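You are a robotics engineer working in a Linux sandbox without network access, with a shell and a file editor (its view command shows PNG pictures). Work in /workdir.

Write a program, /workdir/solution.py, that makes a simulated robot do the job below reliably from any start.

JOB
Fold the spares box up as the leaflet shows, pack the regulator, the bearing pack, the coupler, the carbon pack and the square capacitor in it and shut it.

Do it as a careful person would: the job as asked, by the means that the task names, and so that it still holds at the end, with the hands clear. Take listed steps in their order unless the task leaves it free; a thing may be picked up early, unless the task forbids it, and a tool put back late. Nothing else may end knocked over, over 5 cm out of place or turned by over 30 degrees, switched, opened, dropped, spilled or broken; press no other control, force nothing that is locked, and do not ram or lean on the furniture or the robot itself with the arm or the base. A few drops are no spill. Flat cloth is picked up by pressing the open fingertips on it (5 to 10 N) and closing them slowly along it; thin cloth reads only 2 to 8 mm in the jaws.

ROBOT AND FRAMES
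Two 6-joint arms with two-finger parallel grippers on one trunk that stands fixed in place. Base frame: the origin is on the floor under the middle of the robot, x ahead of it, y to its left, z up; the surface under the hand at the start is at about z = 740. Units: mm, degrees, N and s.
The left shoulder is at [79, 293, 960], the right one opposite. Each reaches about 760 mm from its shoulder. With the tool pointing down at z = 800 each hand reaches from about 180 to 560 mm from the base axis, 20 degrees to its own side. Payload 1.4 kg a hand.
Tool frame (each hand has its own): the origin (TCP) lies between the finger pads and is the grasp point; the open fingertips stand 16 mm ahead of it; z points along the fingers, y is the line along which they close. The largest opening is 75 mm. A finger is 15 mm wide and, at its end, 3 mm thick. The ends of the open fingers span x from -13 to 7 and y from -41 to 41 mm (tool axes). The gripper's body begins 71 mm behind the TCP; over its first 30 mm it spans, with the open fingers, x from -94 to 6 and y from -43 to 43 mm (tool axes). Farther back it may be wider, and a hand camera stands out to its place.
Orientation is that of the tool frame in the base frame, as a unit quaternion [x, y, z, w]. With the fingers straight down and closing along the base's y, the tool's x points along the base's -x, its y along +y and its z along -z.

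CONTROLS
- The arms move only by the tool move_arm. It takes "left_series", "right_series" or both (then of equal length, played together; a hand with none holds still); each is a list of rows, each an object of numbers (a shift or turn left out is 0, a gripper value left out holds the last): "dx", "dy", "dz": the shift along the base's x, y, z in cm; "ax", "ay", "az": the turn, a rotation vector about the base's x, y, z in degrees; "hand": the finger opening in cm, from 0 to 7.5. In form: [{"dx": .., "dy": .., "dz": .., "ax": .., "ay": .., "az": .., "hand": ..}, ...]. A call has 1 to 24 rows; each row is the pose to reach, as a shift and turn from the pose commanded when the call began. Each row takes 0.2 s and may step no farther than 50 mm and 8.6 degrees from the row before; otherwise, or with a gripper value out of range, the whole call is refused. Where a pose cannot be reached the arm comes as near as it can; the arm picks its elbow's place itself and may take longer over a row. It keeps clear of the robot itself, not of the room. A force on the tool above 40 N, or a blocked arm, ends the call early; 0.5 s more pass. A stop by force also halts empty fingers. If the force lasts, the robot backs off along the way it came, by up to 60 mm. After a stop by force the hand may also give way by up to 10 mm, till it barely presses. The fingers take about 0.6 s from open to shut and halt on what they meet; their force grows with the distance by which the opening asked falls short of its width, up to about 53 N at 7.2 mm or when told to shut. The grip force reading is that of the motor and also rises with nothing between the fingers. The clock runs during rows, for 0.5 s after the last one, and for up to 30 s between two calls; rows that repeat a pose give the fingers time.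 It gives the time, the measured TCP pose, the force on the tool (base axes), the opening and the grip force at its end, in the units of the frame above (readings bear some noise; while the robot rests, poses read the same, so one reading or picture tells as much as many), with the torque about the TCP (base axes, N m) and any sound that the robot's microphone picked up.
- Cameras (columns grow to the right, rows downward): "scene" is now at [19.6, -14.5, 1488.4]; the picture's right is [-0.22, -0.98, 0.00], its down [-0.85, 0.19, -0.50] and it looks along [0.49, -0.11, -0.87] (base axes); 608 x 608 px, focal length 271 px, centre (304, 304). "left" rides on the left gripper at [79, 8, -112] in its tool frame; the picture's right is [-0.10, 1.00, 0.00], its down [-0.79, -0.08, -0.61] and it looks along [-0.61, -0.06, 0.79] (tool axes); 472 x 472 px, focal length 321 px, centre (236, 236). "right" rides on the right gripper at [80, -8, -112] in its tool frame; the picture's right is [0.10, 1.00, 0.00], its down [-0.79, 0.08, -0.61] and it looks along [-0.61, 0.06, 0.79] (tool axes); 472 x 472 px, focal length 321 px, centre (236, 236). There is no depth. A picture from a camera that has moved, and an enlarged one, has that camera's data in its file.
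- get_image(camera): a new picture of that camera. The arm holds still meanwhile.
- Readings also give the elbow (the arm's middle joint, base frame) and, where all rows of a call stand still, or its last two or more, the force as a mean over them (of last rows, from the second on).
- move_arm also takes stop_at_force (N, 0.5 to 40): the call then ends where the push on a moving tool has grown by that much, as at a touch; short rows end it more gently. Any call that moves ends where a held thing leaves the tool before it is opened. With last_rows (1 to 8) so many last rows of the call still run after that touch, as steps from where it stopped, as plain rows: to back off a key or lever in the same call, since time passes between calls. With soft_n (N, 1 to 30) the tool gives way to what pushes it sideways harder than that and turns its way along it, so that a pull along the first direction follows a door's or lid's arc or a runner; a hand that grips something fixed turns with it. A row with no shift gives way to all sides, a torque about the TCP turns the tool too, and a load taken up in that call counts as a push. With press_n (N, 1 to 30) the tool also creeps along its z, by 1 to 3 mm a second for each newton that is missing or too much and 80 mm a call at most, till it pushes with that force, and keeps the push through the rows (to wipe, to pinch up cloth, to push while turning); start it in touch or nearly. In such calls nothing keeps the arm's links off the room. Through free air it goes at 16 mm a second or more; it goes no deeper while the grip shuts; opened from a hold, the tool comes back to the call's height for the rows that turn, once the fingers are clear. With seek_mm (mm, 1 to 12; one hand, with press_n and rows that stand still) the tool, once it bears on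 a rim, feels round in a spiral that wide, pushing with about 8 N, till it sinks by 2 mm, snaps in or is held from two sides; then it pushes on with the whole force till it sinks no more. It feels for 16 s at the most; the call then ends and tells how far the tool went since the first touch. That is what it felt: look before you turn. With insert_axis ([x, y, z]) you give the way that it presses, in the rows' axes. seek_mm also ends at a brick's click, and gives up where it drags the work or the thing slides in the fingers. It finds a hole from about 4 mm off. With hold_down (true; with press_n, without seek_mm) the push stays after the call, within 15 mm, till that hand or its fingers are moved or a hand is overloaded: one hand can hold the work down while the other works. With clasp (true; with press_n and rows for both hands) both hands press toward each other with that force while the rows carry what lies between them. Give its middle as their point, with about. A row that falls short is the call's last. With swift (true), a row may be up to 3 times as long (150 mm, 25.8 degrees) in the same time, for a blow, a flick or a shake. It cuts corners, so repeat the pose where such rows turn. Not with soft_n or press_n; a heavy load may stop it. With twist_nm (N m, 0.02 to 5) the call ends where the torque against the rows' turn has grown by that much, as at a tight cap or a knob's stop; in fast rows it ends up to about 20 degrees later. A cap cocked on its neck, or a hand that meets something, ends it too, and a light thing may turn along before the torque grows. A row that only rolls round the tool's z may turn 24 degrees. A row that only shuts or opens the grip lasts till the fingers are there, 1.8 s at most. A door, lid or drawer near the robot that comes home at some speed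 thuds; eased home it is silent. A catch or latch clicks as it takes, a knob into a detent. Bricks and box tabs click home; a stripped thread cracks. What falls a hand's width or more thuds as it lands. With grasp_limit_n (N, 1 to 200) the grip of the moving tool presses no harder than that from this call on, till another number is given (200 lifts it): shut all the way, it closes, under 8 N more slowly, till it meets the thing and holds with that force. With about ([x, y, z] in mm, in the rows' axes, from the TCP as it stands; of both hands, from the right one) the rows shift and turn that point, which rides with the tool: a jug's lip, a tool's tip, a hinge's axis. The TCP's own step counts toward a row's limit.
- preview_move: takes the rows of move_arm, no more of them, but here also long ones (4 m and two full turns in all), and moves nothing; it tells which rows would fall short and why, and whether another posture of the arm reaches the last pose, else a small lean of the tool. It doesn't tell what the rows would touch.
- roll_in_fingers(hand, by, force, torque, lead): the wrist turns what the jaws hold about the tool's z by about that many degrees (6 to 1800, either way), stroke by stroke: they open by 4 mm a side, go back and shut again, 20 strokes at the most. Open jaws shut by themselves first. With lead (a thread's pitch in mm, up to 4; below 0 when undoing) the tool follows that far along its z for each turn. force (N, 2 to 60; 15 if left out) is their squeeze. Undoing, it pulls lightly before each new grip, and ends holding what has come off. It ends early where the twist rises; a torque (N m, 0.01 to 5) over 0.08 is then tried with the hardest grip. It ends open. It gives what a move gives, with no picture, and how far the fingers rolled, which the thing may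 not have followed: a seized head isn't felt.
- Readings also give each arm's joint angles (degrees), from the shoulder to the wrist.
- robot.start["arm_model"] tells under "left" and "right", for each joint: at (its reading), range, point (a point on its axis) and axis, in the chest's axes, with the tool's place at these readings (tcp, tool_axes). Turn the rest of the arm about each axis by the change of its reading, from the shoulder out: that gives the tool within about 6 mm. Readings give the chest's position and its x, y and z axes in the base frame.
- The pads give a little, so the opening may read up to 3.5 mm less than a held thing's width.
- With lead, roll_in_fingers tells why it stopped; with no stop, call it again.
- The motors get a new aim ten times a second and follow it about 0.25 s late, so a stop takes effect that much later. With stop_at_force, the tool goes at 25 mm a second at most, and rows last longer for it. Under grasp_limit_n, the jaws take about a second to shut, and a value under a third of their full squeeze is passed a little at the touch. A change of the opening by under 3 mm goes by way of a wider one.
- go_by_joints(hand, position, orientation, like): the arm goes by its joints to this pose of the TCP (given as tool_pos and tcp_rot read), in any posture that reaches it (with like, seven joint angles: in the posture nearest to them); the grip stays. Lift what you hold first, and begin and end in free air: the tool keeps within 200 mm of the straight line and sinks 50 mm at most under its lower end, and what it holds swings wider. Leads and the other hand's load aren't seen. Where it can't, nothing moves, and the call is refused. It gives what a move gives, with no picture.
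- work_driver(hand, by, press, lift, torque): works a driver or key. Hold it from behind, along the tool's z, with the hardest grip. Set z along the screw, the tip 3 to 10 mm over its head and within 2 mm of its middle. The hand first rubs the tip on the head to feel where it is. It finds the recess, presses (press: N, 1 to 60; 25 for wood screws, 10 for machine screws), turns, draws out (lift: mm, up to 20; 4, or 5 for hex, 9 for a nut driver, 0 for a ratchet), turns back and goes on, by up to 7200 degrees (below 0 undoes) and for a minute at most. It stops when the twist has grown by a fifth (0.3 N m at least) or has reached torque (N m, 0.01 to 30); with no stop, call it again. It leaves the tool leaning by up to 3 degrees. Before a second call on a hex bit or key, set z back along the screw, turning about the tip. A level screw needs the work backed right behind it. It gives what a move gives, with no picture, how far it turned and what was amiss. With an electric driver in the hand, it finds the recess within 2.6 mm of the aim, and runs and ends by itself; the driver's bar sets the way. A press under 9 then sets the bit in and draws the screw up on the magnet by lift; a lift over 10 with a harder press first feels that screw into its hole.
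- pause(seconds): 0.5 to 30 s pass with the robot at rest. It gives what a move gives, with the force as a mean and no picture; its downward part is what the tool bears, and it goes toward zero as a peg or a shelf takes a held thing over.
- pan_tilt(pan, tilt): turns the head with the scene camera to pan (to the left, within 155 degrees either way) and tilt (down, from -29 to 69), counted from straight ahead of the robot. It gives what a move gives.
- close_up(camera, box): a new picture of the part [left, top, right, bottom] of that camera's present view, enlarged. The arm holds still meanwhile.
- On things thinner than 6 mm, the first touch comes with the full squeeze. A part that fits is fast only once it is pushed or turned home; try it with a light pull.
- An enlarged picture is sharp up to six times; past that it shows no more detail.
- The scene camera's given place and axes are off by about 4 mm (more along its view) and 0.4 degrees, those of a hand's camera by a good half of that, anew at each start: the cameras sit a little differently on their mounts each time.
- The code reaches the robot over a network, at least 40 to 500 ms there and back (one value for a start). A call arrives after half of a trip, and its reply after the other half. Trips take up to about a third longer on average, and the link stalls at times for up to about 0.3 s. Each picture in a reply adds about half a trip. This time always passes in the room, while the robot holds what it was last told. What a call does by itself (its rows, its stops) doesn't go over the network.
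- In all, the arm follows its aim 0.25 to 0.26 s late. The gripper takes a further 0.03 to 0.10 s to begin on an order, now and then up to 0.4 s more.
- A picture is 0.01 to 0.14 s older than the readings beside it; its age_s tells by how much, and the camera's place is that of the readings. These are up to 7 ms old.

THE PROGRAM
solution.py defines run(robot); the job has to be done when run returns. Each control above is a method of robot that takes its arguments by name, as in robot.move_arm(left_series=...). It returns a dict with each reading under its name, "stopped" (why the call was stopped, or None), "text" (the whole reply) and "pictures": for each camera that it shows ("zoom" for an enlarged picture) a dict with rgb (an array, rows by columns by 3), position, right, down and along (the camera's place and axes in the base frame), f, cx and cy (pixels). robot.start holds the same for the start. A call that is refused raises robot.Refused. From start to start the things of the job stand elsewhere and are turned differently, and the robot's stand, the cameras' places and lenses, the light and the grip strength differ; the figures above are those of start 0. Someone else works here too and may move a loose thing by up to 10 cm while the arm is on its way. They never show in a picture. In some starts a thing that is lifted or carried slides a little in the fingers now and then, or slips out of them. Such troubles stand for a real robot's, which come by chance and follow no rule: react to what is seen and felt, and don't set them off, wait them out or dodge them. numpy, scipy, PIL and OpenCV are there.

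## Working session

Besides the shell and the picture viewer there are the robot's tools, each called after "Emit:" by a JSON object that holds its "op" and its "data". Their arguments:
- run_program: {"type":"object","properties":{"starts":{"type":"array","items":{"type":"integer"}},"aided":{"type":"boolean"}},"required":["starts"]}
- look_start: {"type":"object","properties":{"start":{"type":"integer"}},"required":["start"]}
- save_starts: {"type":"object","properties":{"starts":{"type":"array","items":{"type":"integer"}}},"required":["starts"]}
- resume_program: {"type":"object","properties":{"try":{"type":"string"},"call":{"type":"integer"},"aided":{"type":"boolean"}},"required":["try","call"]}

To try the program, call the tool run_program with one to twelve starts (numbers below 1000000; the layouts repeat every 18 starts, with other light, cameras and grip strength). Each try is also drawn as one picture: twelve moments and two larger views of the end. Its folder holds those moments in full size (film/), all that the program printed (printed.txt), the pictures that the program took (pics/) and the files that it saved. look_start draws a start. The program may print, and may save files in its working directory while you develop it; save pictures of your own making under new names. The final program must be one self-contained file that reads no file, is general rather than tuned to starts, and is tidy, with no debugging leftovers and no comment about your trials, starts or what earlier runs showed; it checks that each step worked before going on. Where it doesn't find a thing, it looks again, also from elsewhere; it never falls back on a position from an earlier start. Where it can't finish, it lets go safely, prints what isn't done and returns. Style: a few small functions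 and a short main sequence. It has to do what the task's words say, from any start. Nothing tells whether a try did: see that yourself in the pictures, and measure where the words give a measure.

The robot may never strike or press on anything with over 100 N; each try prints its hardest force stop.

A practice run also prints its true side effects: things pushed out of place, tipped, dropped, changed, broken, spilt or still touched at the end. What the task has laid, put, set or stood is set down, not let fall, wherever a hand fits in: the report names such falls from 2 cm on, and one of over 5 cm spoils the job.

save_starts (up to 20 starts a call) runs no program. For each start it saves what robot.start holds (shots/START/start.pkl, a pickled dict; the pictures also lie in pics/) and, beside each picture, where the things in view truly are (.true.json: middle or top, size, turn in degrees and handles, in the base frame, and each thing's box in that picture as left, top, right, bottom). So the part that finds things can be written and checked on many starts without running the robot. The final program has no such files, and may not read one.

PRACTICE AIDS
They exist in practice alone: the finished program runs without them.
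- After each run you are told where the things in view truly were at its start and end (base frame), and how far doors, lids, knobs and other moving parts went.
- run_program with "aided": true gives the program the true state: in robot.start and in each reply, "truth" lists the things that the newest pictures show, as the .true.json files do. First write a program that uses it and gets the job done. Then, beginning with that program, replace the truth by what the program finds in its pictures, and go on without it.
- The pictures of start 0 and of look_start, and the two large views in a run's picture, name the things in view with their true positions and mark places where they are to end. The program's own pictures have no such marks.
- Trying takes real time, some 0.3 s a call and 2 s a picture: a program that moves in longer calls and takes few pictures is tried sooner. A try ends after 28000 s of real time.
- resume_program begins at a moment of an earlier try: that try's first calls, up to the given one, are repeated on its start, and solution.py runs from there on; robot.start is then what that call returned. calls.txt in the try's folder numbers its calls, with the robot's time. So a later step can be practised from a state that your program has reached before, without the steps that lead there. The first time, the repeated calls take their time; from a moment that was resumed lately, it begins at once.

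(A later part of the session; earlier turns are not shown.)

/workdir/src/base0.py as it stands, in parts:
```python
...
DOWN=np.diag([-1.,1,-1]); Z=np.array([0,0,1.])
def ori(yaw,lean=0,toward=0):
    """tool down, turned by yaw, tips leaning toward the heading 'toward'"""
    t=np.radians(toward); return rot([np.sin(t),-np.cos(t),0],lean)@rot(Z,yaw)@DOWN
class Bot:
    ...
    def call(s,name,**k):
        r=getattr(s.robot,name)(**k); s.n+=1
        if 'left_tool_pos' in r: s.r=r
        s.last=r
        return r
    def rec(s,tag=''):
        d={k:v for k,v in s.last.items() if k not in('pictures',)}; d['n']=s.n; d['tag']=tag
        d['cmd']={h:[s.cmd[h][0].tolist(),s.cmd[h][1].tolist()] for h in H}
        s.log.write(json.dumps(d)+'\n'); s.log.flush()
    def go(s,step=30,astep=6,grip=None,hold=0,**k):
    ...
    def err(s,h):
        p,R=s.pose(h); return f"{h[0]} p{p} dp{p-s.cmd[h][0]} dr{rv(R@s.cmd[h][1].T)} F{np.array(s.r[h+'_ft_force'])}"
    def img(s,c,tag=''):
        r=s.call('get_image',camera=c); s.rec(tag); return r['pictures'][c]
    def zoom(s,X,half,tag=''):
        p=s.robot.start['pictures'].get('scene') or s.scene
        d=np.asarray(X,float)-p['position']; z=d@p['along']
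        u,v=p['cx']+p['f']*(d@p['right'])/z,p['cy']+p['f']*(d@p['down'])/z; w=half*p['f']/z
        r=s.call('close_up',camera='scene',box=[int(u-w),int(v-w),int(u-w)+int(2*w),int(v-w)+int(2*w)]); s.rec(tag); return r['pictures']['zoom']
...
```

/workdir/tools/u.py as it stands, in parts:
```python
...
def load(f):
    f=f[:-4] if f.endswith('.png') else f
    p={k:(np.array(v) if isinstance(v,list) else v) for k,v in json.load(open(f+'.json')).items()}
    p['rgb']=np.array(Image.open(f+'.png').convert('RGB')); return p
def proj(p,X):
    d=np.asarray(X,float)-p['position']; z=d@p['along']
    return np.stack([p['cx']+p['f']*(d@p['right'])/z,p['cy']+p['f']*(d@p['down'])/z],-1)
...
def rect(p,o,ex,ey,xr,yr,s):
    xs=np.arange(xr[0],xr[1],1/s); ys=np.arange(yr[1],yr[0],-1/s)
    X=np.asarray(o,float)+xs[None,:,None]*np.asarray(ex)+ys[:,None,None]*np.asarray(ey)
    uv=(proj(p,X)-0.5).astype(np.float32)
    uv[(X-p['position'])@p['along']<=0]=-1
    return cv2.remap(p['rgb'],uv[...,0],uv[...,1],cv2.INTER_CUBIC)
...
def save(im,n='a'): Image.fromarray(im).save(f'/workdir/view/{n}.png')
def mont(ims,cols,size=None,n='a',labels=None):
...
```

Emit:
{"op": "run_program", "data": {"starts": [16], "aided": true}}

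```text
start 16: the program ran to its end; ended at 68 s after 55 calls; force stops 0; side effects: none; picture: runs/004_start16/film.png
truly, at the start (base frame, mm): spares box middle [369.0, -113.0, 741.0], turned 104.0 degrees; regulator middle [482.0, 88.0, 756.0], turned 113.0 degrees; spares box inside top [367.0, -113.0, 743.0], turned 104.0 degrees; bearing pack middle [609.0, 59.0, 749.0], turned 83.0 degrees; coupler middle [647.0, -115.0, 750.0], turned 22.0 degrees; carbon pack middle [581.0, 200.0, 750.0], turned 9.0 degrees; square capacitor middle [693.0, 4.0, 757.0], turned 114.0 degrees; spares box back wall middle [266.0, -139.0, 741.0], turned to -0.0 degrees (shut 90.0, open 0.0); spares box left back ear middle [295.0, -251.0, 741.0], turned to 0.0 degrees (shut 90.0, open 0.0); spares box lid middle [169.0, -163.0, 741.0], turned to 0.0 degrees (shut 90.0, open 0.0); spares box left side middle [397.0, -225.0, 741.0], turned to 0.0 degrees (shut 90.0, open 0.0); spares box right back ear middle [238.0, -27.0, 741.0], turned to 0.0 degrees (shut 90.0, open 0.0); spares box left lid wing middle [191.0, -266.0, 741.0], turned to 0.0 degrees (shut 90.0, open 0.0); spares box right side middle [340.0, -1.0, 741.0], turned to 0.0 degrees (shut 90.0, open 0.0); spares box right lid wing middle [140.0, -62.0, 741.0], turned to 0.0 degrees (shut 90.0, open 0.0); spares box front wall middle [471.0, -87.0, 741.0], turned to -0.0 degrees (shut 90.0, open 0.0)
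truly, at the end (base frame, mm): spares box middle [369.0, -113.0, 741.0], turned 104.0 degrees; regulator middle [482.0, 88.0, 756.0], turned 113.0 degrees; spares box inside top [367.0, -113.0, 743.0], turned 104.0 degrees; bearing pack middle [609.0, 59.0, 749.0], turned 83.0 degrees; coupler middle [647.0, -115.0, 750.0], turned 22.0 degrees; spares box front wall middle [471.0, -87.0, 741.0], turned to -0.0 degrees (shut 90.0, open 0.0); spares box right side middle [340.0, -1.0, 741.0], turned to 0.0 degrees (shut 90.0, open 0.0); spares box wall top middle [498.0, -80.0, 741.0], turned to -0.0 degrees (shut 90.0, open 0.0); spares box right front ear middle [445.0, 25.0, 741.0], turned to -0.0 degrees (shut 90.0, open 0.0); spares box back wall middle [266.0, -139.0, 741.0], turned to -0.0 degrees (shut 90.0, open 0.0); spares box inner wall middle [524.0, -74.0, 741.0], turned to -0.0 degrees (shut 90.0, open 0.0); spares box left side middle [397.0, -225.0, 741.0], turned to 0.0 degrees (shut 90.0, open 0.0); spares box right back ear middle [238.0, -27.0, 741.0], turned to 0.0 degrees (shut 90.0, open 0.0); spares box left front ear middle [501.0, -199.0, 741.0], turned to -0.0 degrees (shut 90.0, open 0.0); spares box left back ear middle [295.0, -251.0, 741.0], turned to 0.0 degrees (shut 90.0, open 0.0); spares box lid middle [169.0, -163.0, 741.0], turned to 0.0 degrees (shut 90.0, open 0.0)
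truly, parts that move: spares box back wall turns from 90 (shut) to 0 (open) degrees: -0 at the start, -0 to -0 on the way, -0 at the end; spares box left back ear turns from 90 (shut) to 0 (open) degrees: 0 at the start, 0 to 0 on the way, 0 at the end; spares box lid turns from 90 (shut) to 0 (open) degrees: 0 at the start, 0 to 0 on the way, 0 at the end; spares box left side turns from 90 (shut) to 0 (open) degrees: 0 at the start, 0 to 0 on the way, 0 at the end; spares box right back ear turns from 90 (shut) to 0 (open) degrees: 0 at the start, 0 to 0 on the way, 0 at the end; spares box left lid wing turns from 90 (shut) to 0 (open) degrees: 0 at the start, 0 to 0 on the way, 0 at the end; spares box right side turns from 90 (shut) to 0 (open) degrees: 0 at the start, 0 to 0 on the way, 0 at the end; spares box right lid wing turns from 90 (shut) to 0 (open) degrees: 0 at the start, 0 to 0 on the way, 0 at the end
r p[ 410.9 -117.3  902.9] dp[-9.1  2.7  2.9] dr[ 0.3  0.5 -0.2] F[-12.3  -3.3  -2.2] [24.6, 38.7, 0.0, 70.3, 71.3, 89.5, 24.8]
r p[ 418.8 -113.9  870.9] dp[-1.2  6.1 10.9] dr[ 0.9 -0.8 -0.2] F[-0.3  1.3  3.6] [24.6, 40.5, 0.0, 74.5, 63.9, 89.6, 24.8]
r p[ 399.8 -141.1  870.6] dp[-0.2 -1.1 -9.4] dr[-0.3  1.6 -1.1] F[11.2  3.9 -0.2] [26.8, 37.0, 0.0, 80.8, 63.8, 89.6, -17.1]
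r p[367.6 -84.1 870.6] dp[-2.4 -4.1 -9.4] dr[-1.1  2.1 -1.1] F[9.9 7.2 0.5] [39.9, 34.7, 0.0, 84.6, 63.1, 89.4, -49.0]
r p[ 395.9 -158.2  872.5] dp[-4.1  1.8 -7.5] dr[-0.3  2.1  1.1] F[ 9.7  3.4 -0.5] [16.7, 30.1, 0.0, 91.4, 60.6, 89.7, 60.7]
r p[ 376.1 -158.5  874.2] dp[-3.9  1.5 -5.8] dr[-0.3  2.   1. ] F[ 6.6  2.6 -1.3] [16.7, 22.2, 0.0, 102.6, 57.2, 89.6, 85.6]
r p[ 421.2 -126.5  871.7] dp[ 1.2 -6.5 -8.3] dr[-1.6  1.3 -1.5] F[9.1 3.7 0. ] [26.9, 17.4, 0.0, 111.5, 23.2, 94.9, 7.0]
r p[ 418.5 -121.1  881.9] dp[-1.5 -1.1  1.9] dr[-0.8 -1.7  0.9] F[-12.6  -2.1  -1.2] [15.6, 32.8, 0.0, 88.1, 51.1, 67.0, 16.0]
r p[ 419.8 -120.8  882.1] dp[-0.2 -0.8  2.1] dr[ 2.  -0.8  0.3] F[-10.9  -8.5  -1.8] [31.3, 53.5, 0.0, 52.1, 85.9, 109.9, 33.2]
r p[ 417.8 -121.4  890.4] dp[-2.2 -1.4 -9.6] dr[-2.1  1.5 -0.2] F[12.   6.3  1.4] [24.4, 42.4, 0.0, 67.3, 72.6, 91.3, 24.8]
l p[383.2 -26.4 913.3] dp[-6.8 33.6 13.3] dr[-2.6 -2.   6.6] F[-9.8 10.2 -2.4] [44.6, 57.6, 0.0, 33.7, 85.4, 89.7, 6.2]
l p[387.7 -77.2 870.7] dp[-12.3  42.8  -9.3] dr[-0.1  3.3  5.8] F[  9.5 -10.9  -0.1] [48.4, 42.5, 0.0, 71.7, 42.9, 89.3, 4.9]
l p[387.1 -77.1 850.5] dp[-12.9  42.9  -9.5] dr[-1.1  4.5  4.7] F[ 6.6 -8.1 -2.2] [48.3, 30.1, 0.0, 105.3, 1.6, 89.1, 5.0]
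l p[407.2 -59.7 890.5] dp[-12.8  40.3  10.5] dr[-1.7 -0.3  4.2] F[-10.1   8.4  -1.5] [41.5, 35.6, 0.0, 81.2, 36.9, 87.3, 46.4]
l p[403.6 -59.9 869.5] dp[-16.4  40.1 -10.5] dr[1.1 2.6 4.2] F[ 7.7 -8.6 -1.2] [40.2, 34.9, 0.0, 88.8, 34.1, 86.9, 85.3]
l p[ 370.  -103.1  893. ] dp[-10.   36.9  13. ] dr[-3.4  2.4  5.5] F[ 2.  -1.9  2.3] [56.0, 38.6, 0.0, 75.0, 40.3, 91.5, -37.9]
l p[387.8 -79.8 888.9] dp[-12.2  40.2   8.9] dr[-1.8  0.2  4.2] F[-6.8  7.5 -1.1] [48.9, 39.0, 0.0, 74.2, 40.6, 90.1, 3.5]
6.61 times; it has an f, cx and cy of its own
```

```bash
cd /workdir; head -5 runs/004_start16/printed.txt; python3 - <<'E'
import sys; sys.path.insert(0,'tools')
from u import *
L=[json.loads(l) for l in open('runs/004_start16/log.jsonl')]
print(L[0]['text']); print(L[0]['cmd']['left'][0])
import pickle
d=pickle.load(open('shots/16/start.pkl','rb')); print(d['text'][:330])
fs=sorted(glob.glob('runs/004_start16/pics/0*.png'))[3:]
mont(fs[:12]+fs[20:26],6,300)
E
```

```text
r p[ 410.9 -117.3  902.9] dp[-9.1  2.7  2.9] dr[ 0.3  0.5 -0.2] F[-12.3  -3.3  -2.2] [24.6, 38.7, 0.0, 70.3, 71.3, 89.5, 24.8]
r p[ 418.8 -113.9  870.9] dp[-1.2  6.1 10.9] dr[ 0.9 -0.8 -0.2] F[-0.3  1.3  3.6] [24.6, 40.5, 0.0, 74.5, 63.9, 89.6, 24.8]
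r p[ 399.8 -141.1  870.6] dp[-0.2 -1.1 -9.4] dr[-0.3  1.6 -1.1] F[11.2  3.9 -0.2] [26.8, 37.0, 0.0, 80.8, 63.8, 89.6, -17.1]
r p[367.6 -84.1 870.6] dp[-2.4 -4.1 -9.4] dr[-1.1  2.1 -1.1] F[9.9 7.2 0.5] [39.9, 34.7, 0.0, 84.6, 63.1, 89.4, -49.0]
r p[ 395.9 -158.2  872.5] dp[-4.1  1.8 -7.5] dr[-0.3  2.1  1.1] F[ 9.7  3.4 -0.5] [16.7, 30.1, 0.0, 91.4, 60.6, 89.7, 60.7]
clock: 2.7
left_tool_pos: [291.7, 251.7, 949.9]
left_tcp_rot: [0.014, 1.0, 0.003, -0.009]
left_ft_force: [-6.2, 3.0, -1.8]
left_moment: [0.02, 0.09, -0.11]
left_width: 75.0
left_gripper_force: 0.0
left_joint angles: [10.2, 3.1, 0.0, 108.4, 69.4, 90.1, 8.6]
left_elbow: [94.0, 294.1, 1224.0]
right_tool_pos: [292.2, -161.4, 990.0]
right_tcp_rot: [-0.003, 1.0, 0.007, 0.002]
right_ft_force: [-0.3, -1.1, 0.0]
right_moment: [0.01, 0.0, 0.02]
right_width: 75.0
right_gripper_force: 0.0
right_joint angles: [26.4, 7.5, 0.0, 94.2, 77.6, 89.4, 25.9]
right_elbow: [108.9, -276.1, 1222.0]
left joints allow a turn about the tool's z of: [130.0, -110.0]
chest position: [0.0, -0.0, 960.0]
chest axes: [[1.0, 0.0, 0.0], [0.0, 1.0, 0.0], [0.0, 0.0, 1.0]]
head pan, tilt: [2.4, 60.7]
[300.0, 249.99999999999997, 950.0]
clock: 0.0
left_tool_pos: [205.5, 504.4, 949.8]
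left_tcp_rot: [-0.007, 1.0, -0.002, -0.012]
left_ft_force: [-0.1, -0.4, -0.7]
left_moment: [-0.01, -0.01, 0.0]
left_width: 75.0
left_gripper_force: 0.0
left_joint angles: [-46.8, 3.0, 0.0, 108.6, 69.5, 90.8, -46.0]
left_elbow: [83.1, 324.9, 1223.9]
right_tool_pos: [292.1, -161.4, 9
```

View /workdir/view/a.png

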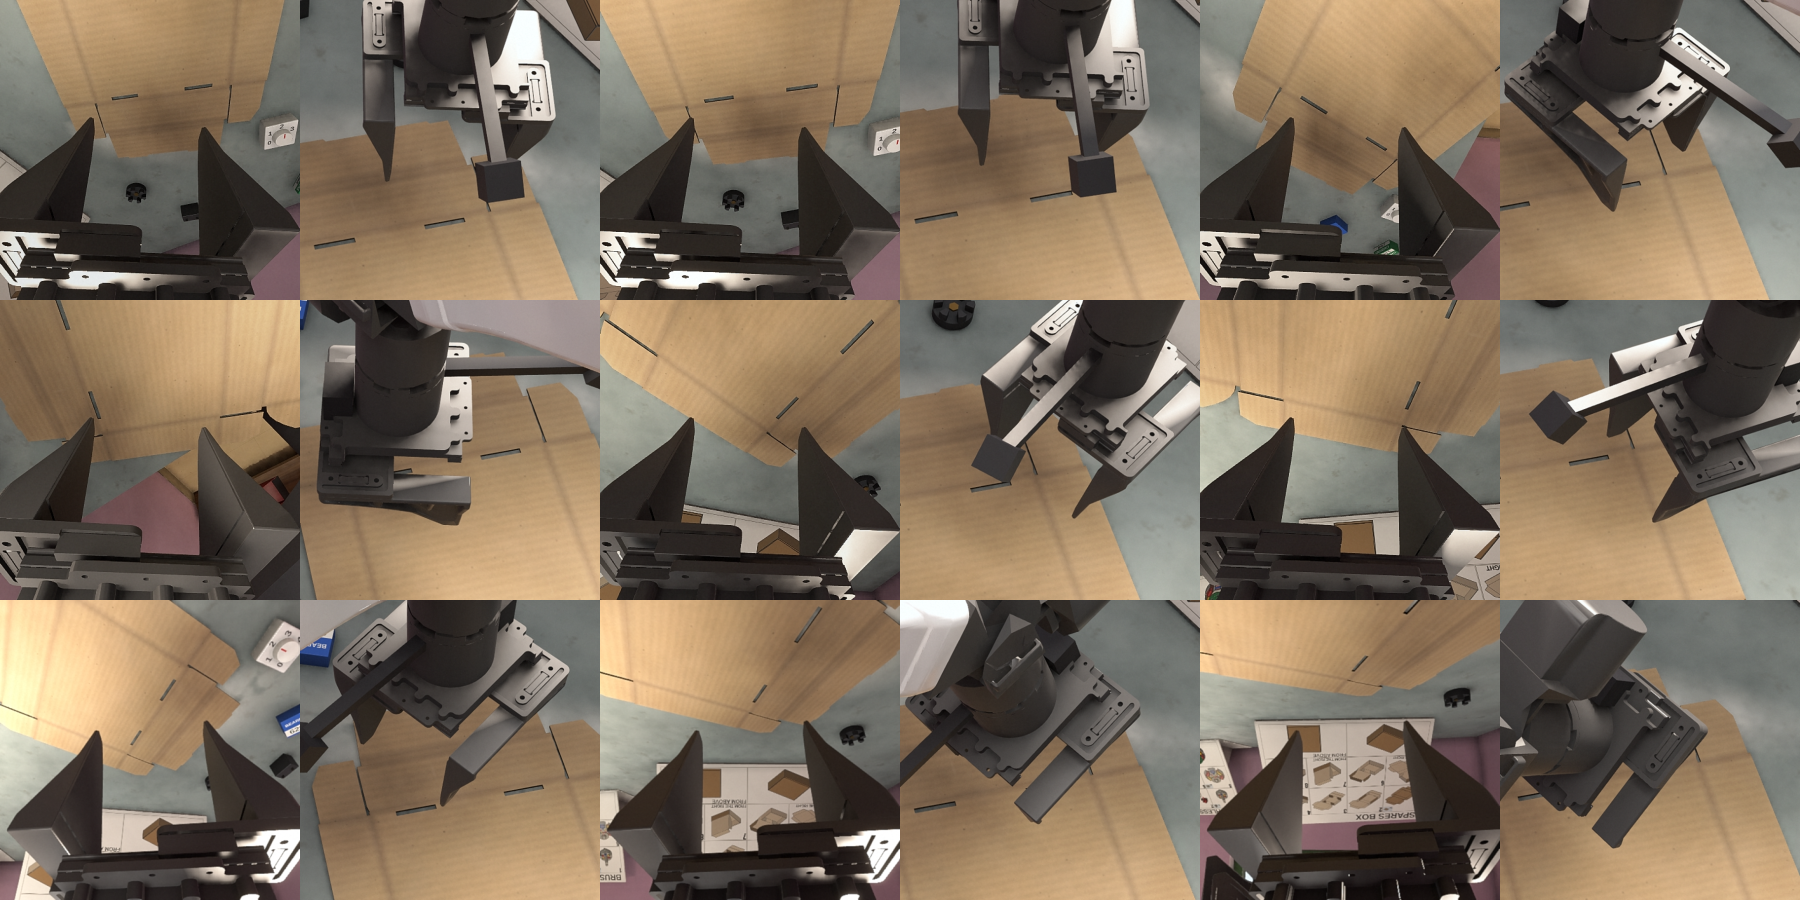

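```bash
cd /workdir; cat > src/kin.py <<'E'
# joints at readings (0,0,90,0,90,0): points and axes for the right arm; the left one turns joints 1, 5 and 6 the other way
Q0=np.array([0,0,90,0,90,0.])
QMIN=np.array([-148,-88,2,-88,2,-118.]); QMAX=np.array([173,118,175,88,178,118.])
JP=np.array([[60,0,919],[80,0,960],[80,0,1224],[325,0,1284],[399,0,1284],[434.2,0,1284.]])
JA=np.array([[0,0,1],[0,1,0],[0,1,0],[0,1,0],[0,0,-1],[1,0,0.]])
TCP0=np.array([565.3,0,1240]); R0=np.array([[0,0,1],[0,1,0],[-1,0,0.]])
SG={'right':np.ones(6),'left':np.array([-1,1,1,1,-1,-1.])}; BY={'right':np.array([0,-300.,0]),'left':np.array([0,300.,0])}
def _r(a,d):
    t=np.radians(d); K=np.array([[0,-a[2],a[1]],[a[2],0,-a[0]],[-a[1],a[0],0]]); return np.eye(3)+np.sin(t)*K+(1-np.cos(t))*K@K
def fk(h,q):
    R=np.eye(3); t=np.zeros(3); P=[];A=[]
    for i in range(6):
        a=JA[i]*SG[h][i]; P.append(R@JP[i]+t+BY[h]); A.append(R@a)
        r=_r(a,q[i]-Q0[i]); t=t+R@(JP[i]-r@JP[i]); R=R@r
    p=R@TCP0+t+BY[h]; P=np.array(P);A=np.array(A)
    return p,R@R0,np.vstack([np.cross(A,p-P).T,A.T]),P
def ik(h,p,R,q=None):
    if q is None:
        d=p-BY[h]-JP[0]; q=np.array([SG[h][0]*np.degrees(np.arctan2(d[1],d[0])),30,90,50,90,0.])
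    q=np.array(q,float)
    for _ in range(60):
        pp,RR,J,_=fk(h,q); e=np.r_[p-pp,Rot.from_matrix(R@RR.T).as_rotvec()*200]; J=J*np.array([1,1,1,200,200,200])[:,None]
        if np.abs(e).max()<0.02: break
        d=np.degrees(np.linalg.solve(J.T@J+25*np.eye(6),J.T@e)); q=np.clip(q+d*min(1,20/np.abs(d).max()),QMIN,QMAX)
    return q,np.linalg.norm(e)
E
python3 - <<'E'
exec(open('src/base0.py').read()); exec(open('src/kin.py').read())
np.set_printoptions(precision=2)
L=[json.loads(l) for l in open('runs/004_start16/log.jsonl')]
prev={}
for d in L:
    if 'left_tool_pos' not in d: continue
    if d['n']==33: print(d['text'][-700:]); 
    for h in ('right',):
        q=np.delete(d[h+'_joint angles'],2)
        qc,e=ik(h,np.array(d['cmd'][h][0]),np.array(d['cmd'][h][1]),q)
        if h in prev and np.abs(qc-prev[h]).max()>0.1:
            p,R,J,_=fk(h,q); tau=J.T@np.r_[np.array(d[h+'_ft_force'])/1000,d[h+'_moment']]
            print(d['n'],'move',np.round(qc-prev[h]),'err',q-qc,'tau',tau)
        prev[h]=qc
print(L[2].keys(),L[2]['text']); print(L[3]['text'])
E
```

```text
2 move [ -2.  33. -26.  -6.   1.  -2.] err [ 0.58 -1.65  2.13 -0.18 -0.5   0.78] tau [ 1.02  1.56  3.79  2.95 -0.33 -0.08]
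5 move [-0.  2.  7. -8. -0. -0.] err [ 0.58 -1.42 -0.2   0.52 -0.4   0.78] tau [ 0.44 -1.28 -0.71  0.19 -0.39  0.14]
8 move [  3.  -7.   7.   0.   0. -42.] err [-0.45  1.99 -0.76  0.37 -0.4   0.65] tau [-0.55 -0.91 -3.42 -2.75  0.19 -0.12]
11 move [ 13.  -2.   4.  -1.   0. -32.] err [-0.52  2.   -0.65  1.05 -0.6   0.58] tau [-0.05 -1.11 -3.69 -2.74  0.09 -0.31]
14 move [-24.  -4.   7.  -2.  -0. 111.] err [ 0.35  1.82 -0.71  1.09 -0.3  -0.95] tau [-0.16 -0.92 -3.52 -2.62 -0.18  0.39]
18 move [ 0. -8. 11. -4. -0. 25.] err [ 0.29  1.69 -0.82  1.13 -0.4  -0.81] tau [-0.   -0.07 -1.93 -1.59 -0.11  0.2 ]
21 move [ 11.  -5.   9. -34.   4. -80.] err [-0.49  1.75 -0.96  1.1   1.21  0.59] tau [-0.38 -0.76 -3.22 -2.17  0.24  0.1 ]
24 move [-12.  19. -26.  30. -28.  10.] err [ 0.41 -1.44  1.5  -1.09  1.07 -0.68] tau [ 1.53  1.28  3.93  2.69 -0.13 -0.2 ]
27 move [ 17.  22. -39.  36.  45.  18.] err [-0.48 -3.21  4.54 -2.1  -1.15 -1.15] tau [-1.02  1.65  3.42  2.86 -0.02 -0.39]
30 move [ -8. -16.  21. -17. -21. -10.] err [ 0.38  2.05 -0.87  1.12  1.3   0.78] tau [ 0.06 -1.39 -3.78 -3.08 -0.02  0.33]
.0, 0.002, -0.004]
left_ft_force: [-4.0, 0.3, -0.6]
left_moment: [0.03, 0.02, -0.08]
left_width: 75.0
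left_gripper_force: 0.1
left_joint angles: [10.4, 3.3, 0.0, 107.7, 69.3, 90.1, 9.8]
left_elbow: [95.0, 294.0, 1224.0]
right_tool_pos: [338.2, -300.0, 996.9]
right_tcp_rot: [0.011, 1.0, -0.009, 0.008]
right_ft_force: [8.8, 1.4, 4.1]
right_moment: [-0.1, -0.14, -0.08]
right_width: 75.0
right_gripper_force: 0.1
right_joint angles: [0.4, 10.3, 0.0, 89.3, 79.5, 91.1, 1.6]
right_elbow: [126.8, -300.0, 1220.2]
right joints allow a turn about the tool's z of: [120.0, -120.0]
chest position: [0.0, -0.0, 960.0]
chest axes: [[1.0, 0.0, 0.0], [0.0, 1.0, 0.0], [0.0, 0.0, 1.0]]
head pan, tilt: [2.4, 60.7]
33 move [-24. -31.  22.   9.  -0. -24.] err [ 0.4   1.03 -0.7  -1.23  1.1   1.6 ] tau [ 0.31 -0.87 -2.97 -2.1  -0.11  0.15]
dict_keys(['stopped', 'text', 'taken', 'truth', 'n', 'tag', 'cmd']) taken
6.54 times; it has an f, cx and cy of its own
```

```bash
cd /workdir; python3 - <<'E'
exec(open('src/base0.py').read()); exec(open('src/kin.py').read())
np.set_printoptions(precision=2)
L=[json.loads(l) for l in open('runs/004_start16/log.jsonl')]
base=set(L[0].keys())
for d in L:
    if 'left_tool_pos' in d and set(d)-base: print(d['n'],{k:d[k] for k in set(d)-base if 'allow' not in k})
print(L[2]['text'][:300])
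print(ik('left',np.array([390,-60,900]),ori(-45)))
E
```

```text
2 {'left_mean force': [-6.69, 2.43, -2.74], 'right_mean force': [-11.33, -4.02, -2.17]}
5 {'left_mean force': [-6.33, 2.04, -2.43], 'right_mean force': [-0.41, 1.25, 3.36]}
8 {'left_mean force': [-5.91, 1.91, -2.12], 'right_mean force': [11.59, 4.51, -0.15]}
11 {'left_mean force': [-6.0, 1.72, -2.17], 'right_mean force': [9.73, 7.4, 0.0]}
14 {}
15 {'left_mean force': [-5.16, 1.81, -1.75], 'right_mean force': [9.72, 3.67, -0.41]}
18 {'left_mean force': [-5.06, 1.34, -1.72], 'right_mean force': [7.76, 2.83, -0.66]}
21 {'left_mean force': [-4.82, 1.47, -1.49], 'right_mean force': [9.25, 4.0, -0.35]}
24 {'left_mean force': [-4.51, 1.4, -1.23], 'right_mean force': [-10.77, -1.68, -1.64]}
27 {'left_mean force': [-4.3, 1.37, -1.49], 'right_mean force': [-11.63, -8.65, -1.58]}
30 {'left_mean force': [-4.37, 1.22, -1.15], 'right_mean force': [12.26, 7.0, 0.9]}
33 {}
34 {'left hand out of reach, approached as far as the arm can': 'row 10 (row 10: joint 4 at its end (1 is at the shoulder); short by 12.0 mm and 1.0 degrees)'}
37 {'left_mean force': [9.31, -9.89, 0.25], 'right_mean force': [8.61, 0.9, 3.12]}
40 {'left_mean force': [6.89, -7.02, -2.51], 'right_mean force': [7.89, 0.75, 2.93]}
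43 {'left_mean force': [-9.58, 7.68, -1.64], 'right_mean force': [7.6, 0.82, 2.46]}
46 {'left_mean force': [8.53, -7.85, -0.65], 'right_mean force': [7.09, 0.99, 2.43]}
50 {'left_mean force': [2.33, -2.41, 2.58], 'right_mean force': [6.36, 0.77, 2.02]}
53 {'left_mean force': [-7.54, 8.24, -2.25], 'right_mean force': [6.22, 0.45, 1.75]}
taken
(array([47.28, 72.06, 10.  , 88.  , 90.  ,  2.29]), np.float64(30.682136473723723))
```

```bash
cd /workdir; python3 - <<'E'
import sys; sys.path.insert(0,'tools')
from u import *
p=load('runs/003_start1/pics/008_zoom')
a=np.radians(-156); ex=np.array([np.cos(a),np.sin(a),0]); ey=np.array([-np.sin(a),np.cos(a),0])
s=5
im=rect(p,[404,148,743],ex,ey,(-180,180),(-220,360),s).astype(np.float32)
im=cv2.GaussianBlur(im,(0,0),1.5)
k=(im[...,0]-im[...,2])
m=(k>22).astype(np.uint8)
cs,_=cv2.findContours(m,cv2.RETR_LIST,cv2.CHAIN_APPROX_NONE)
for c in sorted(cs,key=cv2.contourArea)[::-1][:3]:
    q=cv2.approxPolyDP(c,4,True)[:,0]/s
    q=np.c_[q[:,0]-180,360-q[:,1]]
    q=(q-[1.6,5.8])/1.009
    print(' '.join(f'({x:.1f},{y:.1f})' for x,y in q))
E
```

```text
(69.4,324.1) (-70.2,323.9) (-71.8,322.5) (-81.9,285.8) (-87.8,282.9) (-88.4,277.3) (-122.9,263.4) (-127.5,260.3) (-127.3,180.6) (-116.9,160.6) (-110.0,150.6) (-101.3,142.1) (-94.9,138.2) (-88.6,136.2) (-87.4,132.4) (-92.0,129.4) (-93.4,125.1) (-94.7,131.8) (-97.1,134.0) (-127.3,133.6) (-137.8,114.0) (-137.2,81.5) (-139.1,76.7) (-139.3,-58.5) (-138.9,-73.9) (-137.0,-82.5) (-137.4,-116.4) (-135.0,-123.7) (-128.2,-136.8) (-126.1,-138.6) (-96.5,-138.6) (-94.5,-137.0) (-93.2,-131.2) (-90.2,-131.0) (-88.4,-132.2) (-85.8,-178.4) (-85.0,-181.6) (-82.9,-183.0) (-70.0,-183.0) (-64.2,-186.1) (-58.1,-186.3) (-37.3,-186.1) (-29.7,-183.2) (30.9,-183.0) (37.3,-186.1) (63.0,-186.1) (70.6,-183.2) (85.0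,-183.0) (86.6,-181.6) (89.6,-132.4) (94.7,-131.0) (95.7,-137.6) (97.7,-138.8) (127.5,-138.6) (129.4,-136.8) (138.2,-119.1) (138.4,-81.1) (140.1,-78.3) (140.3,72.2) (140.1,77.7) (138.4,80.7) (138.2,113.8) (129.6,131.6) (127.3,134.0) (95.7,133.8) (94.7,123.1) (95.3,83.1) (93.8,80.5) (92.0,85.6) (92.2,129.2) (88.8,132.2) (88.4,134.0) (89.8,137.0) (95.7,138.4) (103.5,143.5) (110.6,151.0) (120.1,165.5) (127.3,179.8) (127.5,260.5) (125.7,262.6) (89.0,277.5) (87.4,283.8) (83.3,285.0) (81.5,287.4) (71.8,320.7)
(-68.2,-75.1) (-65.2,-73.1) (-34.7,-73.1) (-32.3,-74.3) (-31.9,-76.3) (-34.3,-78.1) (-66.6,-77.7)
(32.9,-74.9) (34.9,-73.1) (66.2,-72.9) (68.8,-74.5) (69.2,-76.3) (67.2,-78.1) (36.9,-78.1) (33.5,-77.3)
```

```bash
cd /workdir; cat > tools/flatfit.py <<'E'
import sys; sys.path.insert(0,'/workdir/tools')
from u import *
from scipy.spatial.transform import Rotation as Rot
from scipy.optimize import least_squares
from scipy.ndimage import map_coordinates
HALF=[(32,-183),(35,-186),(66,-186),(69,-183),(86,-183),(89.3,-130),(95.3,-130),(95.5,-138.7),(128.5,-138.7),(138,-118),(138,-78.2),(139.8,-78.2),(139.8,78.2),(138,78.2),(138,114),(128,134),(95,134),(95,129.6),(88,129.6),(88,136),(95,138),(102.5,143),(110,150.5),(119,163.5),(127.4,180),(127.4,261.5),(88,277.5),(88,283),(83,283),(71,324)]
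OUT=np.array(HALF+[(-x,y) for x,y in HALF[::-1]])
SL=[np.array([(32,-78.2),(32,-73),(68.5,-73),(68.5,-78.2)]),np.array([(-68.5,-78.2),(-68.5,-73),(-32,-73),(-32,-78.2)])]
def samples(polys,st=4):
    P=[];N=[]
    for o in polys:
        for a,b in zip(o,np.roll(o,-1,0)):
            L=np.linalg.norm(b-a)
            if L<4.5: continue
            n=max(1,int(L/st)); t=(b-a)/L
            for k in range(n): P.append(a+(b-a)*(k+.5)/n); N.append([t[1],-t[0]])
    return np.array(P),np.array(N)
P2,N2=samples([OUT]+SL)
def moved(p,x):
    R=Rot.from_rotvec(np.radians(x[3:])).as_matrix(); q=dict(p)
    c=p.get('pivot',p['position'])
    q['position']=R@(p['position']-c)+c+x[:3]
    for k in('right','down','along'): q[k]=R@p[k]
    return q
def fit(p,c,yaw,x0=None,ranges=(40,30,20,10,6,4,3)):
    a=np.radians(yaw); R=np.array([[np.cos(a),-np.sin(a)],[np.sin(a),np.cos(a)]])
    X=np.c_[P2@R.T+c[:2],np.full(len(P2),742.9)]; N=np.c_[N2@R.T,np.zeros(len(P2))]
    X[((p['position']-X)*N).sum(1)>0,2]=740.5
    im=cv2.GaussianBlur(p['rgb'].astype(np.float32),(0,0),0.8); S=im.sum(2)+20
    k=(im[...,0]-im[...,2])/S
    dark=cv2.dilate(cv2.morphologyEx((S<190).astype(np.uint8),cv2.MORPH_OPEN,np.ones((7,7))),np.ones((9,9)))
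    x=np.zeros(6) if x0 is None else x0
    for rg in ranges:
        q=moved(p,x); uv=proj(q,X); t=proj(q,X+np.cross([0,0,1],N))-uv; n=np.c_[t[:,1],-t[:,0]]; n/=np.linalg.norm(n,axis=1)[:,None]
        n*=np.sign(((proj(q,X+N)-uv)*n).sum(1))[:,None]
        s=np.arange(-rg,rg+.1,.5); G=uv[:,None]+s[None,:,None]*n[:,None]-.5
        v=map_coordinates(k,[G[...,1],G[...,0]],order=1,cval=np.nan)
        bad=map_coordinates(dark,[G[...,1],G[...,0]],order=0,cval=1)>0
        v[bad]=np.nan
        g=np.nan_to_num(v[:,:-4]-v[:,4:]); j=g.argmax(1); ok=(g.max(1)>0.03)&((X-q['position'])@q['along']>20)
        tg=uv+s[j+2][:,None]*n
        f=lambda x:np.r_[((proj(moved(p,x),X[ok])-tg[ok])*n[ok]).sum(1),x*np.array([.05,.05,.05,.05,.05,.05])*max(1,rg/3)]
        r=least_squares(f,x,loss='cauchy',f_scale=max(.7,rg/6)); x=r.x
    vis=p['rgb'].copy()
    for u,o in zip(proj(moved(p,x),X),ok):
        if np.abs(u).max()<2000: cv2.circle(vis,(int(u[0]),int(u[1])),1,(0,255,0) if o else (255,0,0),-1)
    sd=np.sqrt(np.diag(np.linalg.inv(r.jac.T@r.jac)))
    return x,ok.sum(),np.median(np.abs(r.fun)),vis,sd
if __name__=='__main__':
    run=sys.argv[1]; L={d['n']:d for d in map(json.loads,open(run+'/log.jsonl'))}; ims=[]
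    for f in sorted(glob.glob(run+'/pics/*[t].png')):
        n=int(f.split('/')[-1][:3]); h=f.split('_')[-1][:-4]
        if n==0: continue
        p=load(f); d=L[max(k for k in L if k<=n and 'left_tool_pos' in L[k])]; p['pivot']=np.array(d[h+'_tool_pos'])
        b=[t for k in sorted(L) if k<=n+1 for t in L[k].get('truth',[]) if t['name']=='spares box'][-1]
        x,m,e,vis,sd=fit(p,np.array(b['centre']),b['yaw']); ims.append(vis)
        R=Rot.from_quat(d[h+'_tcp_rot']).as_matrix()
        print(n,h,x,'tool',R.T@x[:3],R.T@x[3:],m,round(e,2),'sd',sd[:3],np.delete(d[h+'_joint angles'],2).round())
    mont(ims,6,300)
E
python3 tools/flatfit.py runs/004_start16
```

```text
4 right [ 1.1  3.7 -5.  -0.1 -1.6  0.5] tool [-1.1  3.7  5.1] [ 0.1 -1.6 -0.5] 187 0.03 sd [0.7 1.2 0.2] [25. 39. 70. 71. 90. 25.]
7 right [ 1.5  3.6 -4.8 -0.1 -1.6  0.5] tool [-1.4  3.6  4.8] [ 0.1 -1.6 -0.5] 177 0.04 sd [0.6 1.  0.2] [25. 40. 74. 64. 90. 25.]
11 right [ 0.2  4.2 -6.5 -0.5 -1.5 -0.1] tool [-4.4 -0.3  6.4] [1.5 0.4 0.1] 166 0.07 sd [0.8 1.  0.3] [ 40.  35.  85.  63.  89. -49.]
14 right [-1.5  2.8 -4.1 -0.1 -1.3  0.3] tool [2.9 1.1 4.2] [-0.8 -1.  -0.3] 97 0.21 sd [1.4 2.1 2. ] [17. 30. 91. 61. 90. 60.]
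19 right [ 2.  -0.  -5.6 -0.1 -1.5  0.6] tool [-0.8  2.   5.5] [-1.3 -0.7 -0.6] 142 0.11 sd [0.7 1.1 0.4] [ 17.  22. 103.  57.  90.  86.]
22 right [ 2.2 -0.1 -4.  -0.4 -1.3  0.4] tool [ 0.1 -0.7  4.5] [ 0.5 -1.1 -0.7] 133 0.07 sd [0.6 1.1 0.6] [ 27.  17. 112.  23.  95.   7.]
26 right [ 3.   1.8 -1.  -0.5 -1.3 -0.3] tool [-3.   1.2  1.7] [ 0.5 -1.2 -0.3] 157 0.03 sd [0.6 1.3 0.5] [16. 33. 88. 51. 67. 16.]
29 right [ 1.3  3.8 -3.6 -0.6 -1.7  0.5] tool [-1.3  4.9  1.8] [ 0.6 -1.8  0.2] 147 0.04 sd [1.1 1.4 0.4] [ 31.  54.  52.  86. 110.  33.]
33 right [ 1.9 -0.  -9.9  0.4 -1.6  0.2] tool [-1.7  0.2  9.9] [-0.5 -1.6 -0.2] 144 0.04 sd [1.1 2.6 1.6] [ 0. 10. 89. 80. 91.  2.]
36 right [ 0.2  2.9 -7.2 -0.4 -1.6  0.5] tool [-0.1  3.   7.1] [ 0.3 -1.6 -0.5] 179 0.06 sd [1.2 2.  1.3] [ 0. 10. 90. 80. 91.  1.]
41 left [-1.1 -7.8 -0.7 -1.1 -1.8 -2. ] tool [-2.7 -6.2  4.1] [ 1.2 -1.9  1.9] 183 0.03 sd [0.6 0.8 0.8] [ 48.  30. 105.   2.  89.   5.]
45 left [-1.9 -5.4 -0.  -0.4 -2.  -2.1] tool [ 2.4 -5.   1.2] [ 1.2 -1.1  2.4] 162 0.02 sd [0.6 0.7 0.6] [42. 36. 81. 37. 87. 46.]
48 left [-2.9 -2.8  3.2 -0.  -2.6 -1.8] tool [ 4.1 -1.2 -2.9] [ 1.8 -1.   2.4] 133 0.02 sd [0.6 0.9 0.6] [40. 35. 89. 34. 87. 85.]
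52 left [-6.4 -4.8  0.8 -0.2 -2.5 -2.4] tool [-5.4 -5.8 -0.8] [-1.6 -0.9  3. ] 166 0.05 sd [0.5 1.  0.5] [ 56.  39.  75.  40.  92. -38.]
55 left [-6.4 -7.2  0.8  0.  -2.4 -2.3] tool [-0.9 -9.6 -0.2] [-0.5 -1.6  2.9] 163 0.02 sd [0.6 1.5 0.7] [49. 39. 74. 41. 90.  4.]
60 left [-0.9 -5.4  0.  -1.1 -2.1 -2.1] tool [-2.9 -4.4  1.5] [ 0.3 -2.2  2.3] 152 0.02 sd [1.4 1.2 1.1] [49. 39. 74. 41. 90.  4.]
63 left [-4.2 -6.6  1.2 -0.3 -2.4 -2.4] tool [-2.1 -7.6 -0. ] [-0.3 -1.8  2.8] 148 0.02 sd [0.9 1.3 0.7] [49. 39. 74. 41. 90.  4.]
```

View /workdir/view/a.png

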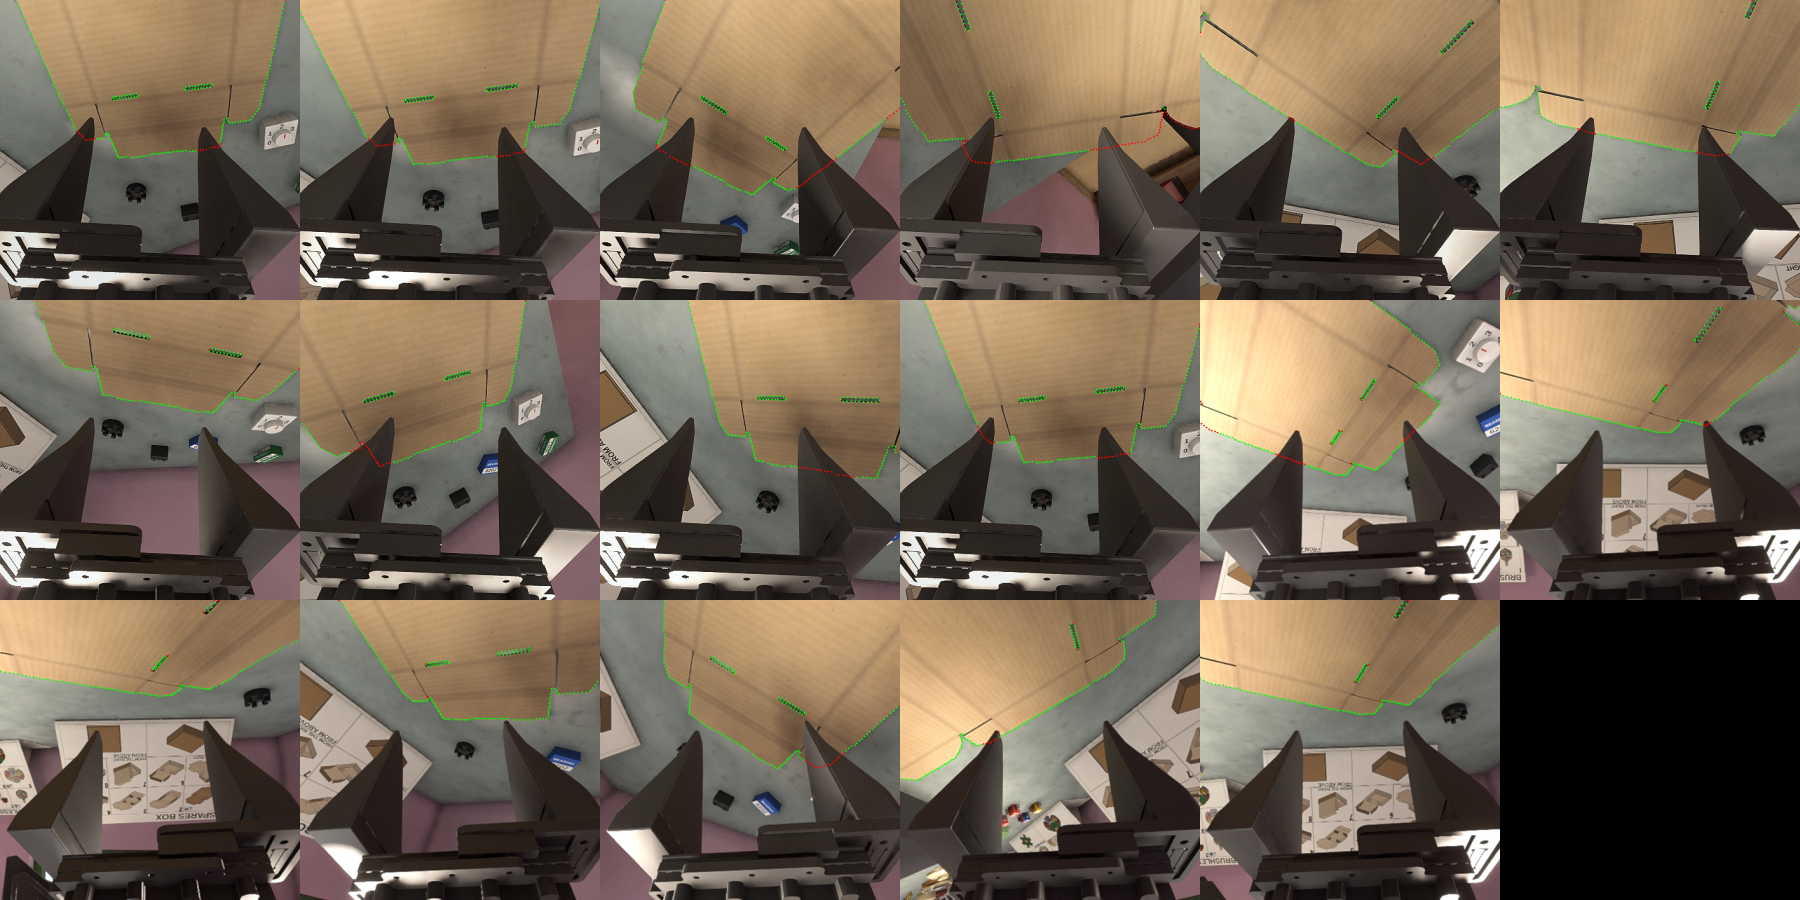

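```bash
cd /workdir; cat > src/e2.py <<'E'
import time
def run(robot):
    b=Bot(robot); rng=np.random.default_rng(0); t0=time.time()
    for h,p in (('left',[330,200,950]),('right',[330,-200,960])):
        r=b.call('go_by_joints',hand=h,position=p,orientation=[0,1,0,0]); b.cmd[h]=(np.array(p,float),DOWN); b.rec(); print(b.err(h))
    for cl,cr in [(([330,200,950],ori(0,10,0)),([300,-200,950],ori(0,10,0))),(([520,100,920],ori(-20,35,-20)),([520,-120,920],ori(20,35,20))),(([400,150,900],ori(-20,35,-20)),([380,-170,900],ori(20,35,20)))]:
        b.go(left=cl,right=cr)
        qc={h:ik(h,*b.cmd[h])[0] for h in H}
        for i in range(16):
            tg={h:fk(h,qc[h]+rng.uniform(-1,1,6)*[2.5,5,5,6,6,6])[:2] for h in H}
            b.go(step=[30,10][i%2],astep=[6,2][i%2],**tg)
            if i%4==3: b.call('pause',seconds=1); b.rec('pause')
    print('real',time.time()-t0,b.n)
    b.go(left=([300,230,950],DOWN),right=([400,-200,1000],ori(20,40,20)))
    cam=robot.start['pictures']['scene']['position']
    p=np.array([430,-120,1130.]); v=(cam-p)/np.linalg.norm(cam-p)
    z=np.array([.5,.8,0]); z-=v*(z@v); z/=np.linalg.norm(z)
    for x in (-v,np.cross(z,v),-np.cross(z,v)):
        R=np.c_[x,np.cross(z,x),z]; q,e=ik('right',p,R); print(q,e)
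        if e>1: continue
        for g in (75,0):
            q0=ik('right',*b.cmd['right'],np.delete(b.r['right_joint angles'],2))[0]
            b.go(right=[fk('right',q0+(q-q0)*t)[:2] for t in np.linspace(0,1,8)[1:]],hold=4,grip=g); b.zoom(p-z*40-x*20,95); print(b.r['right_width'])
    b.img('right')
E
cat src/base0.py src/kin.py src/e2.py > solution.py
```

```text
(no output)
```

Emit:
{"op": "run_program", "data": {"starts": [16]}}

```text
start 16: the program ran to its end; ended at 133 s after 77 calls; force stops 0; side effects: none; picture: runs/005_start16/film.png
truly, at the start (base frame, mm): spares box middle [369.0, -113.0, 741.0], turned 104.0 degrees; regulator middle [482.0, 88.0, 756.0], turned 113.0 degrees; spares box inside top [367.0, -113.0, 743.0], turned 104.0 degrees; bearing pack middle [609.0, 59.0, 749.0], turned 83.0 degrees; coupler middle [647.0, -115.0, 750.0], turned 22.0 degrees; carbon pack middle [581.0, 200.0, 750.0], turned 9.0 degrees; square capacitor middle [693.0, 4.0, 757.0], turned 114.0 degrees; spares box back wall middle [266.0, -139.0, 741.0], turned to -0.0 degrees (shut 90.0, open 0.0); spares box left back ear middle [295.0, -251.0, 741.0], turned to 0.0 degrees (shut 90.0, open 0.0); spares box lid middle [169.0, -163.0, 741.0], turned to 0.0 degrees (shut 90.0, open 0.0); spares box left side middle [397.0, -225.0, 741.0], turned to 0.0 degrees (shut 90.0, open 0.0); spares box right back ear middle [238.0, -27.0, 741.0], turned to 0.0 degrees (shut 90.0, open 0.0); spares box left lid wing middle [191.0, -266.0, 741.0], turned to 0.0 degrees (shut 90.0, open 0.0); spares box right side middle [340.0, -1.0, 741.0], turned to 0.0 degrees (shut 90.0, open 0.0); spares box right lid wing middle [140.0, -62.0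, 741.0], turned to 0.0 degrees (shut 90.0, open 0.0); spares box front wall middle [471.0, -87.0, 741.0], turned to -0.0 degrees (shut 90.0, open 0.0)
truly, at the end (base frame, mm): spares box middle [369.0, -113.0, 741.0], turned 104.0 degrees; regulator middle [482.0, 88.0, 756.0], turned 113.0 degrees; spares box inside top [367.0, -113.0, 743.0], turned 104.0 degrees; bearing pack middle [609.0, 59.0, 749.0], turned 83.0 degrees; coupler middle [647.0, -115.0, 750.0], turned 22.0 degrees; carbon pack middle [581.0, 200.0, 750.0], turned 9.0 degrees; square capacitor middle [693.0, 4.0, 757.0], turned 114.0 degrees; spares box right side middle [340.0, -1.0, 741.0], turned to 0.0 degrees (shut 90.0, open 0.0); spares box right front ear middle [445.0, 25.0, 741.0], turned to -0.0 degrees (shut 90.0, open 0.0); spares box right back ear middle [238.0, -27.0, 741.0], turned to 0.0 degrees (shut 90.0, open 0.0); spares box right lid wing middle [140.0, -62.0, 741.0], turned to 0.0 degrees (shut 90.0, open 0.0); spares box front wall middle [471.0, -87.0, 741.0], turned to -0.0 degrees (shut 90.0, open 0.0); spares box wall top middle [498.0, -80.0, 741.0], turned to -0.0 degrees (shut 90.0, open 0.0); spares box inner wall middle [524.0, -74.0, 741.0], turned to -0.0 degrees (shut 90.0, open 0.0); spares box left side middle [397.0, -225.0, 741.0], turned to 0.0 degrees (shut 90.0, open 0.0); spares box left front ear middle [501.0, -199.0, 741.0], turned to -0.0 degrees (shut 90.0, open 0.0)
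truly, parts that move: spares box back wall turns from 90 (shut) to 0 (open) degrees: -0 at the start, -0 to -0 on the way, -0 at the end; spares box left back ear turns from 90 (shut) to 0 (open) degrees: 0 at the start, 0 to 0 on the way, 0 at the end; spares box lid turns from 90 (shut) to 0 (open) degrees: 0 at the start, 0 to 0 on the way, 0 at the end; spares box left side turns from 90 (shut) to 0 (open) degrees: 0 at the start, 0 to 0 on the way, 0 at the end; spares box right back ear turns from 90 (shut) to 0 (open) degrees: 0 at the start, 0 to 0 on the way, 0 at the end; spares box left lid wing turns from 90 (shut) to 0 (open) degrees: 0 at the start, 0 to 0 on the way, 0 at the end; spares box right side turns from 90 (shut) to 0 (open) degrees: 0 at the start, 0 to 0 on the way, 0 at the end; spares box right lid wing turns from 90 (shut) to 0 (open) degrees: 0 at the start, 0 to 0 on the way, 0 at the end
l p[327.  202.9 949.7] dp[-3.   2.9 -0.3] dr[-0.1 -0.3 -2.4] F[-7.8  3.9 -2.4]
r p[ 327.4 -198.   967.9] dp[-2.6  2.   7.9] dr[ 0.3  0.  -1.5] F[1.  1.2 2.9]
real 52.577388286590576 65
[  7.9 -10.2 137.9 -52.2  31.9 -37.3] 0.0029140091699699634
75.0
0.0
[   8.9    0.8  144.6  -69.7   32.8 -118. ] 34.60993821154685
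[  2.3   2.1 126.1 -55.6  26.5  55.9] 2.6474768132406366e-05
74.5
0.0
```

```bash
cd /workdir; cat > tools/fric.py <<'E'
import sys
exec(open('src/base0.py').read()); exec(open('src/kin.py').read())
sys.path.insert(0,'tools'); from u import *
np.set_printoptions(precision=2)
run=sys.argv[1]
L=[json.loads(l) for l in open(run+'/log.jsonl')]
W=np.full((2*260,6*300,3),255,np.uint8)
for k,h in enumerate(H):
    prev=None; D=[]
    for d in L:
        if 'left_tool_pos' not in d or d['n']>65: continue
        q=np.delete(d[h+'_joint angles'],2)
        qc,e=ik(h,np.array(d['cmd'][h][0]),np.array(d['cmd'][h][1]),q)
        P=fk(h,q)[3]; r=np.hypot(*(P[5]-P[0])[:2])
        if d['tag']=='pause': print('pause',q-prev) if k==0 and d['n']<30 else 0
        elif prev is not None: D.append((qc-prev,q-qc,r))
        prev=q
    for j in range(6):
        cv2.line(W,(j*300,k*260+130),(j*300+290,k*260+130),(0,0,0)); cv2.line(W,(j*300+150,k*260),(j*300+150,k*260+250),(0,0,0))
        for t in (-3,-2,-1,1,2,3): cv2.line(W,(j*300+146,k*260+130+t*40),(j*300+154,k*260+130+t*40),(0,0,0))
        for a,e,r in D:
            c=int(np.clip((r-280)/200,0,1)*255)
            cv2.circle(W,(int(j*300+150+np.clip(a[j],-12,12)*12),int(k*260+130-e[j]*40)),2,(c,0,255-c),-1)
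fs=sorted(glob.glob(run+'/pics/*zoom.png'))
Z_=np.hstack([cv2.resize(((np.array(Image.open(f).convert('RGB'))/255.)**.6*255).astype(np.uint8),(450,450)) for f in fs])
save(np.vstack([W,Z_]))
E
python3 tools/fric.py runs/005_start16
```

```text
pause [-0.1  0.1  0.  -0.3 -0.1 -0.2]
pause [ 0.   0.   0.   0.3 -0.2 -0.1]
pause [0.  0.  0.  0.  0.3 0.2]
pause [ 0.  -0.1  0.  -0.1  0.2  0. ]
pause [ 0.   0.   0.   0.  -0.1  0.2]
```

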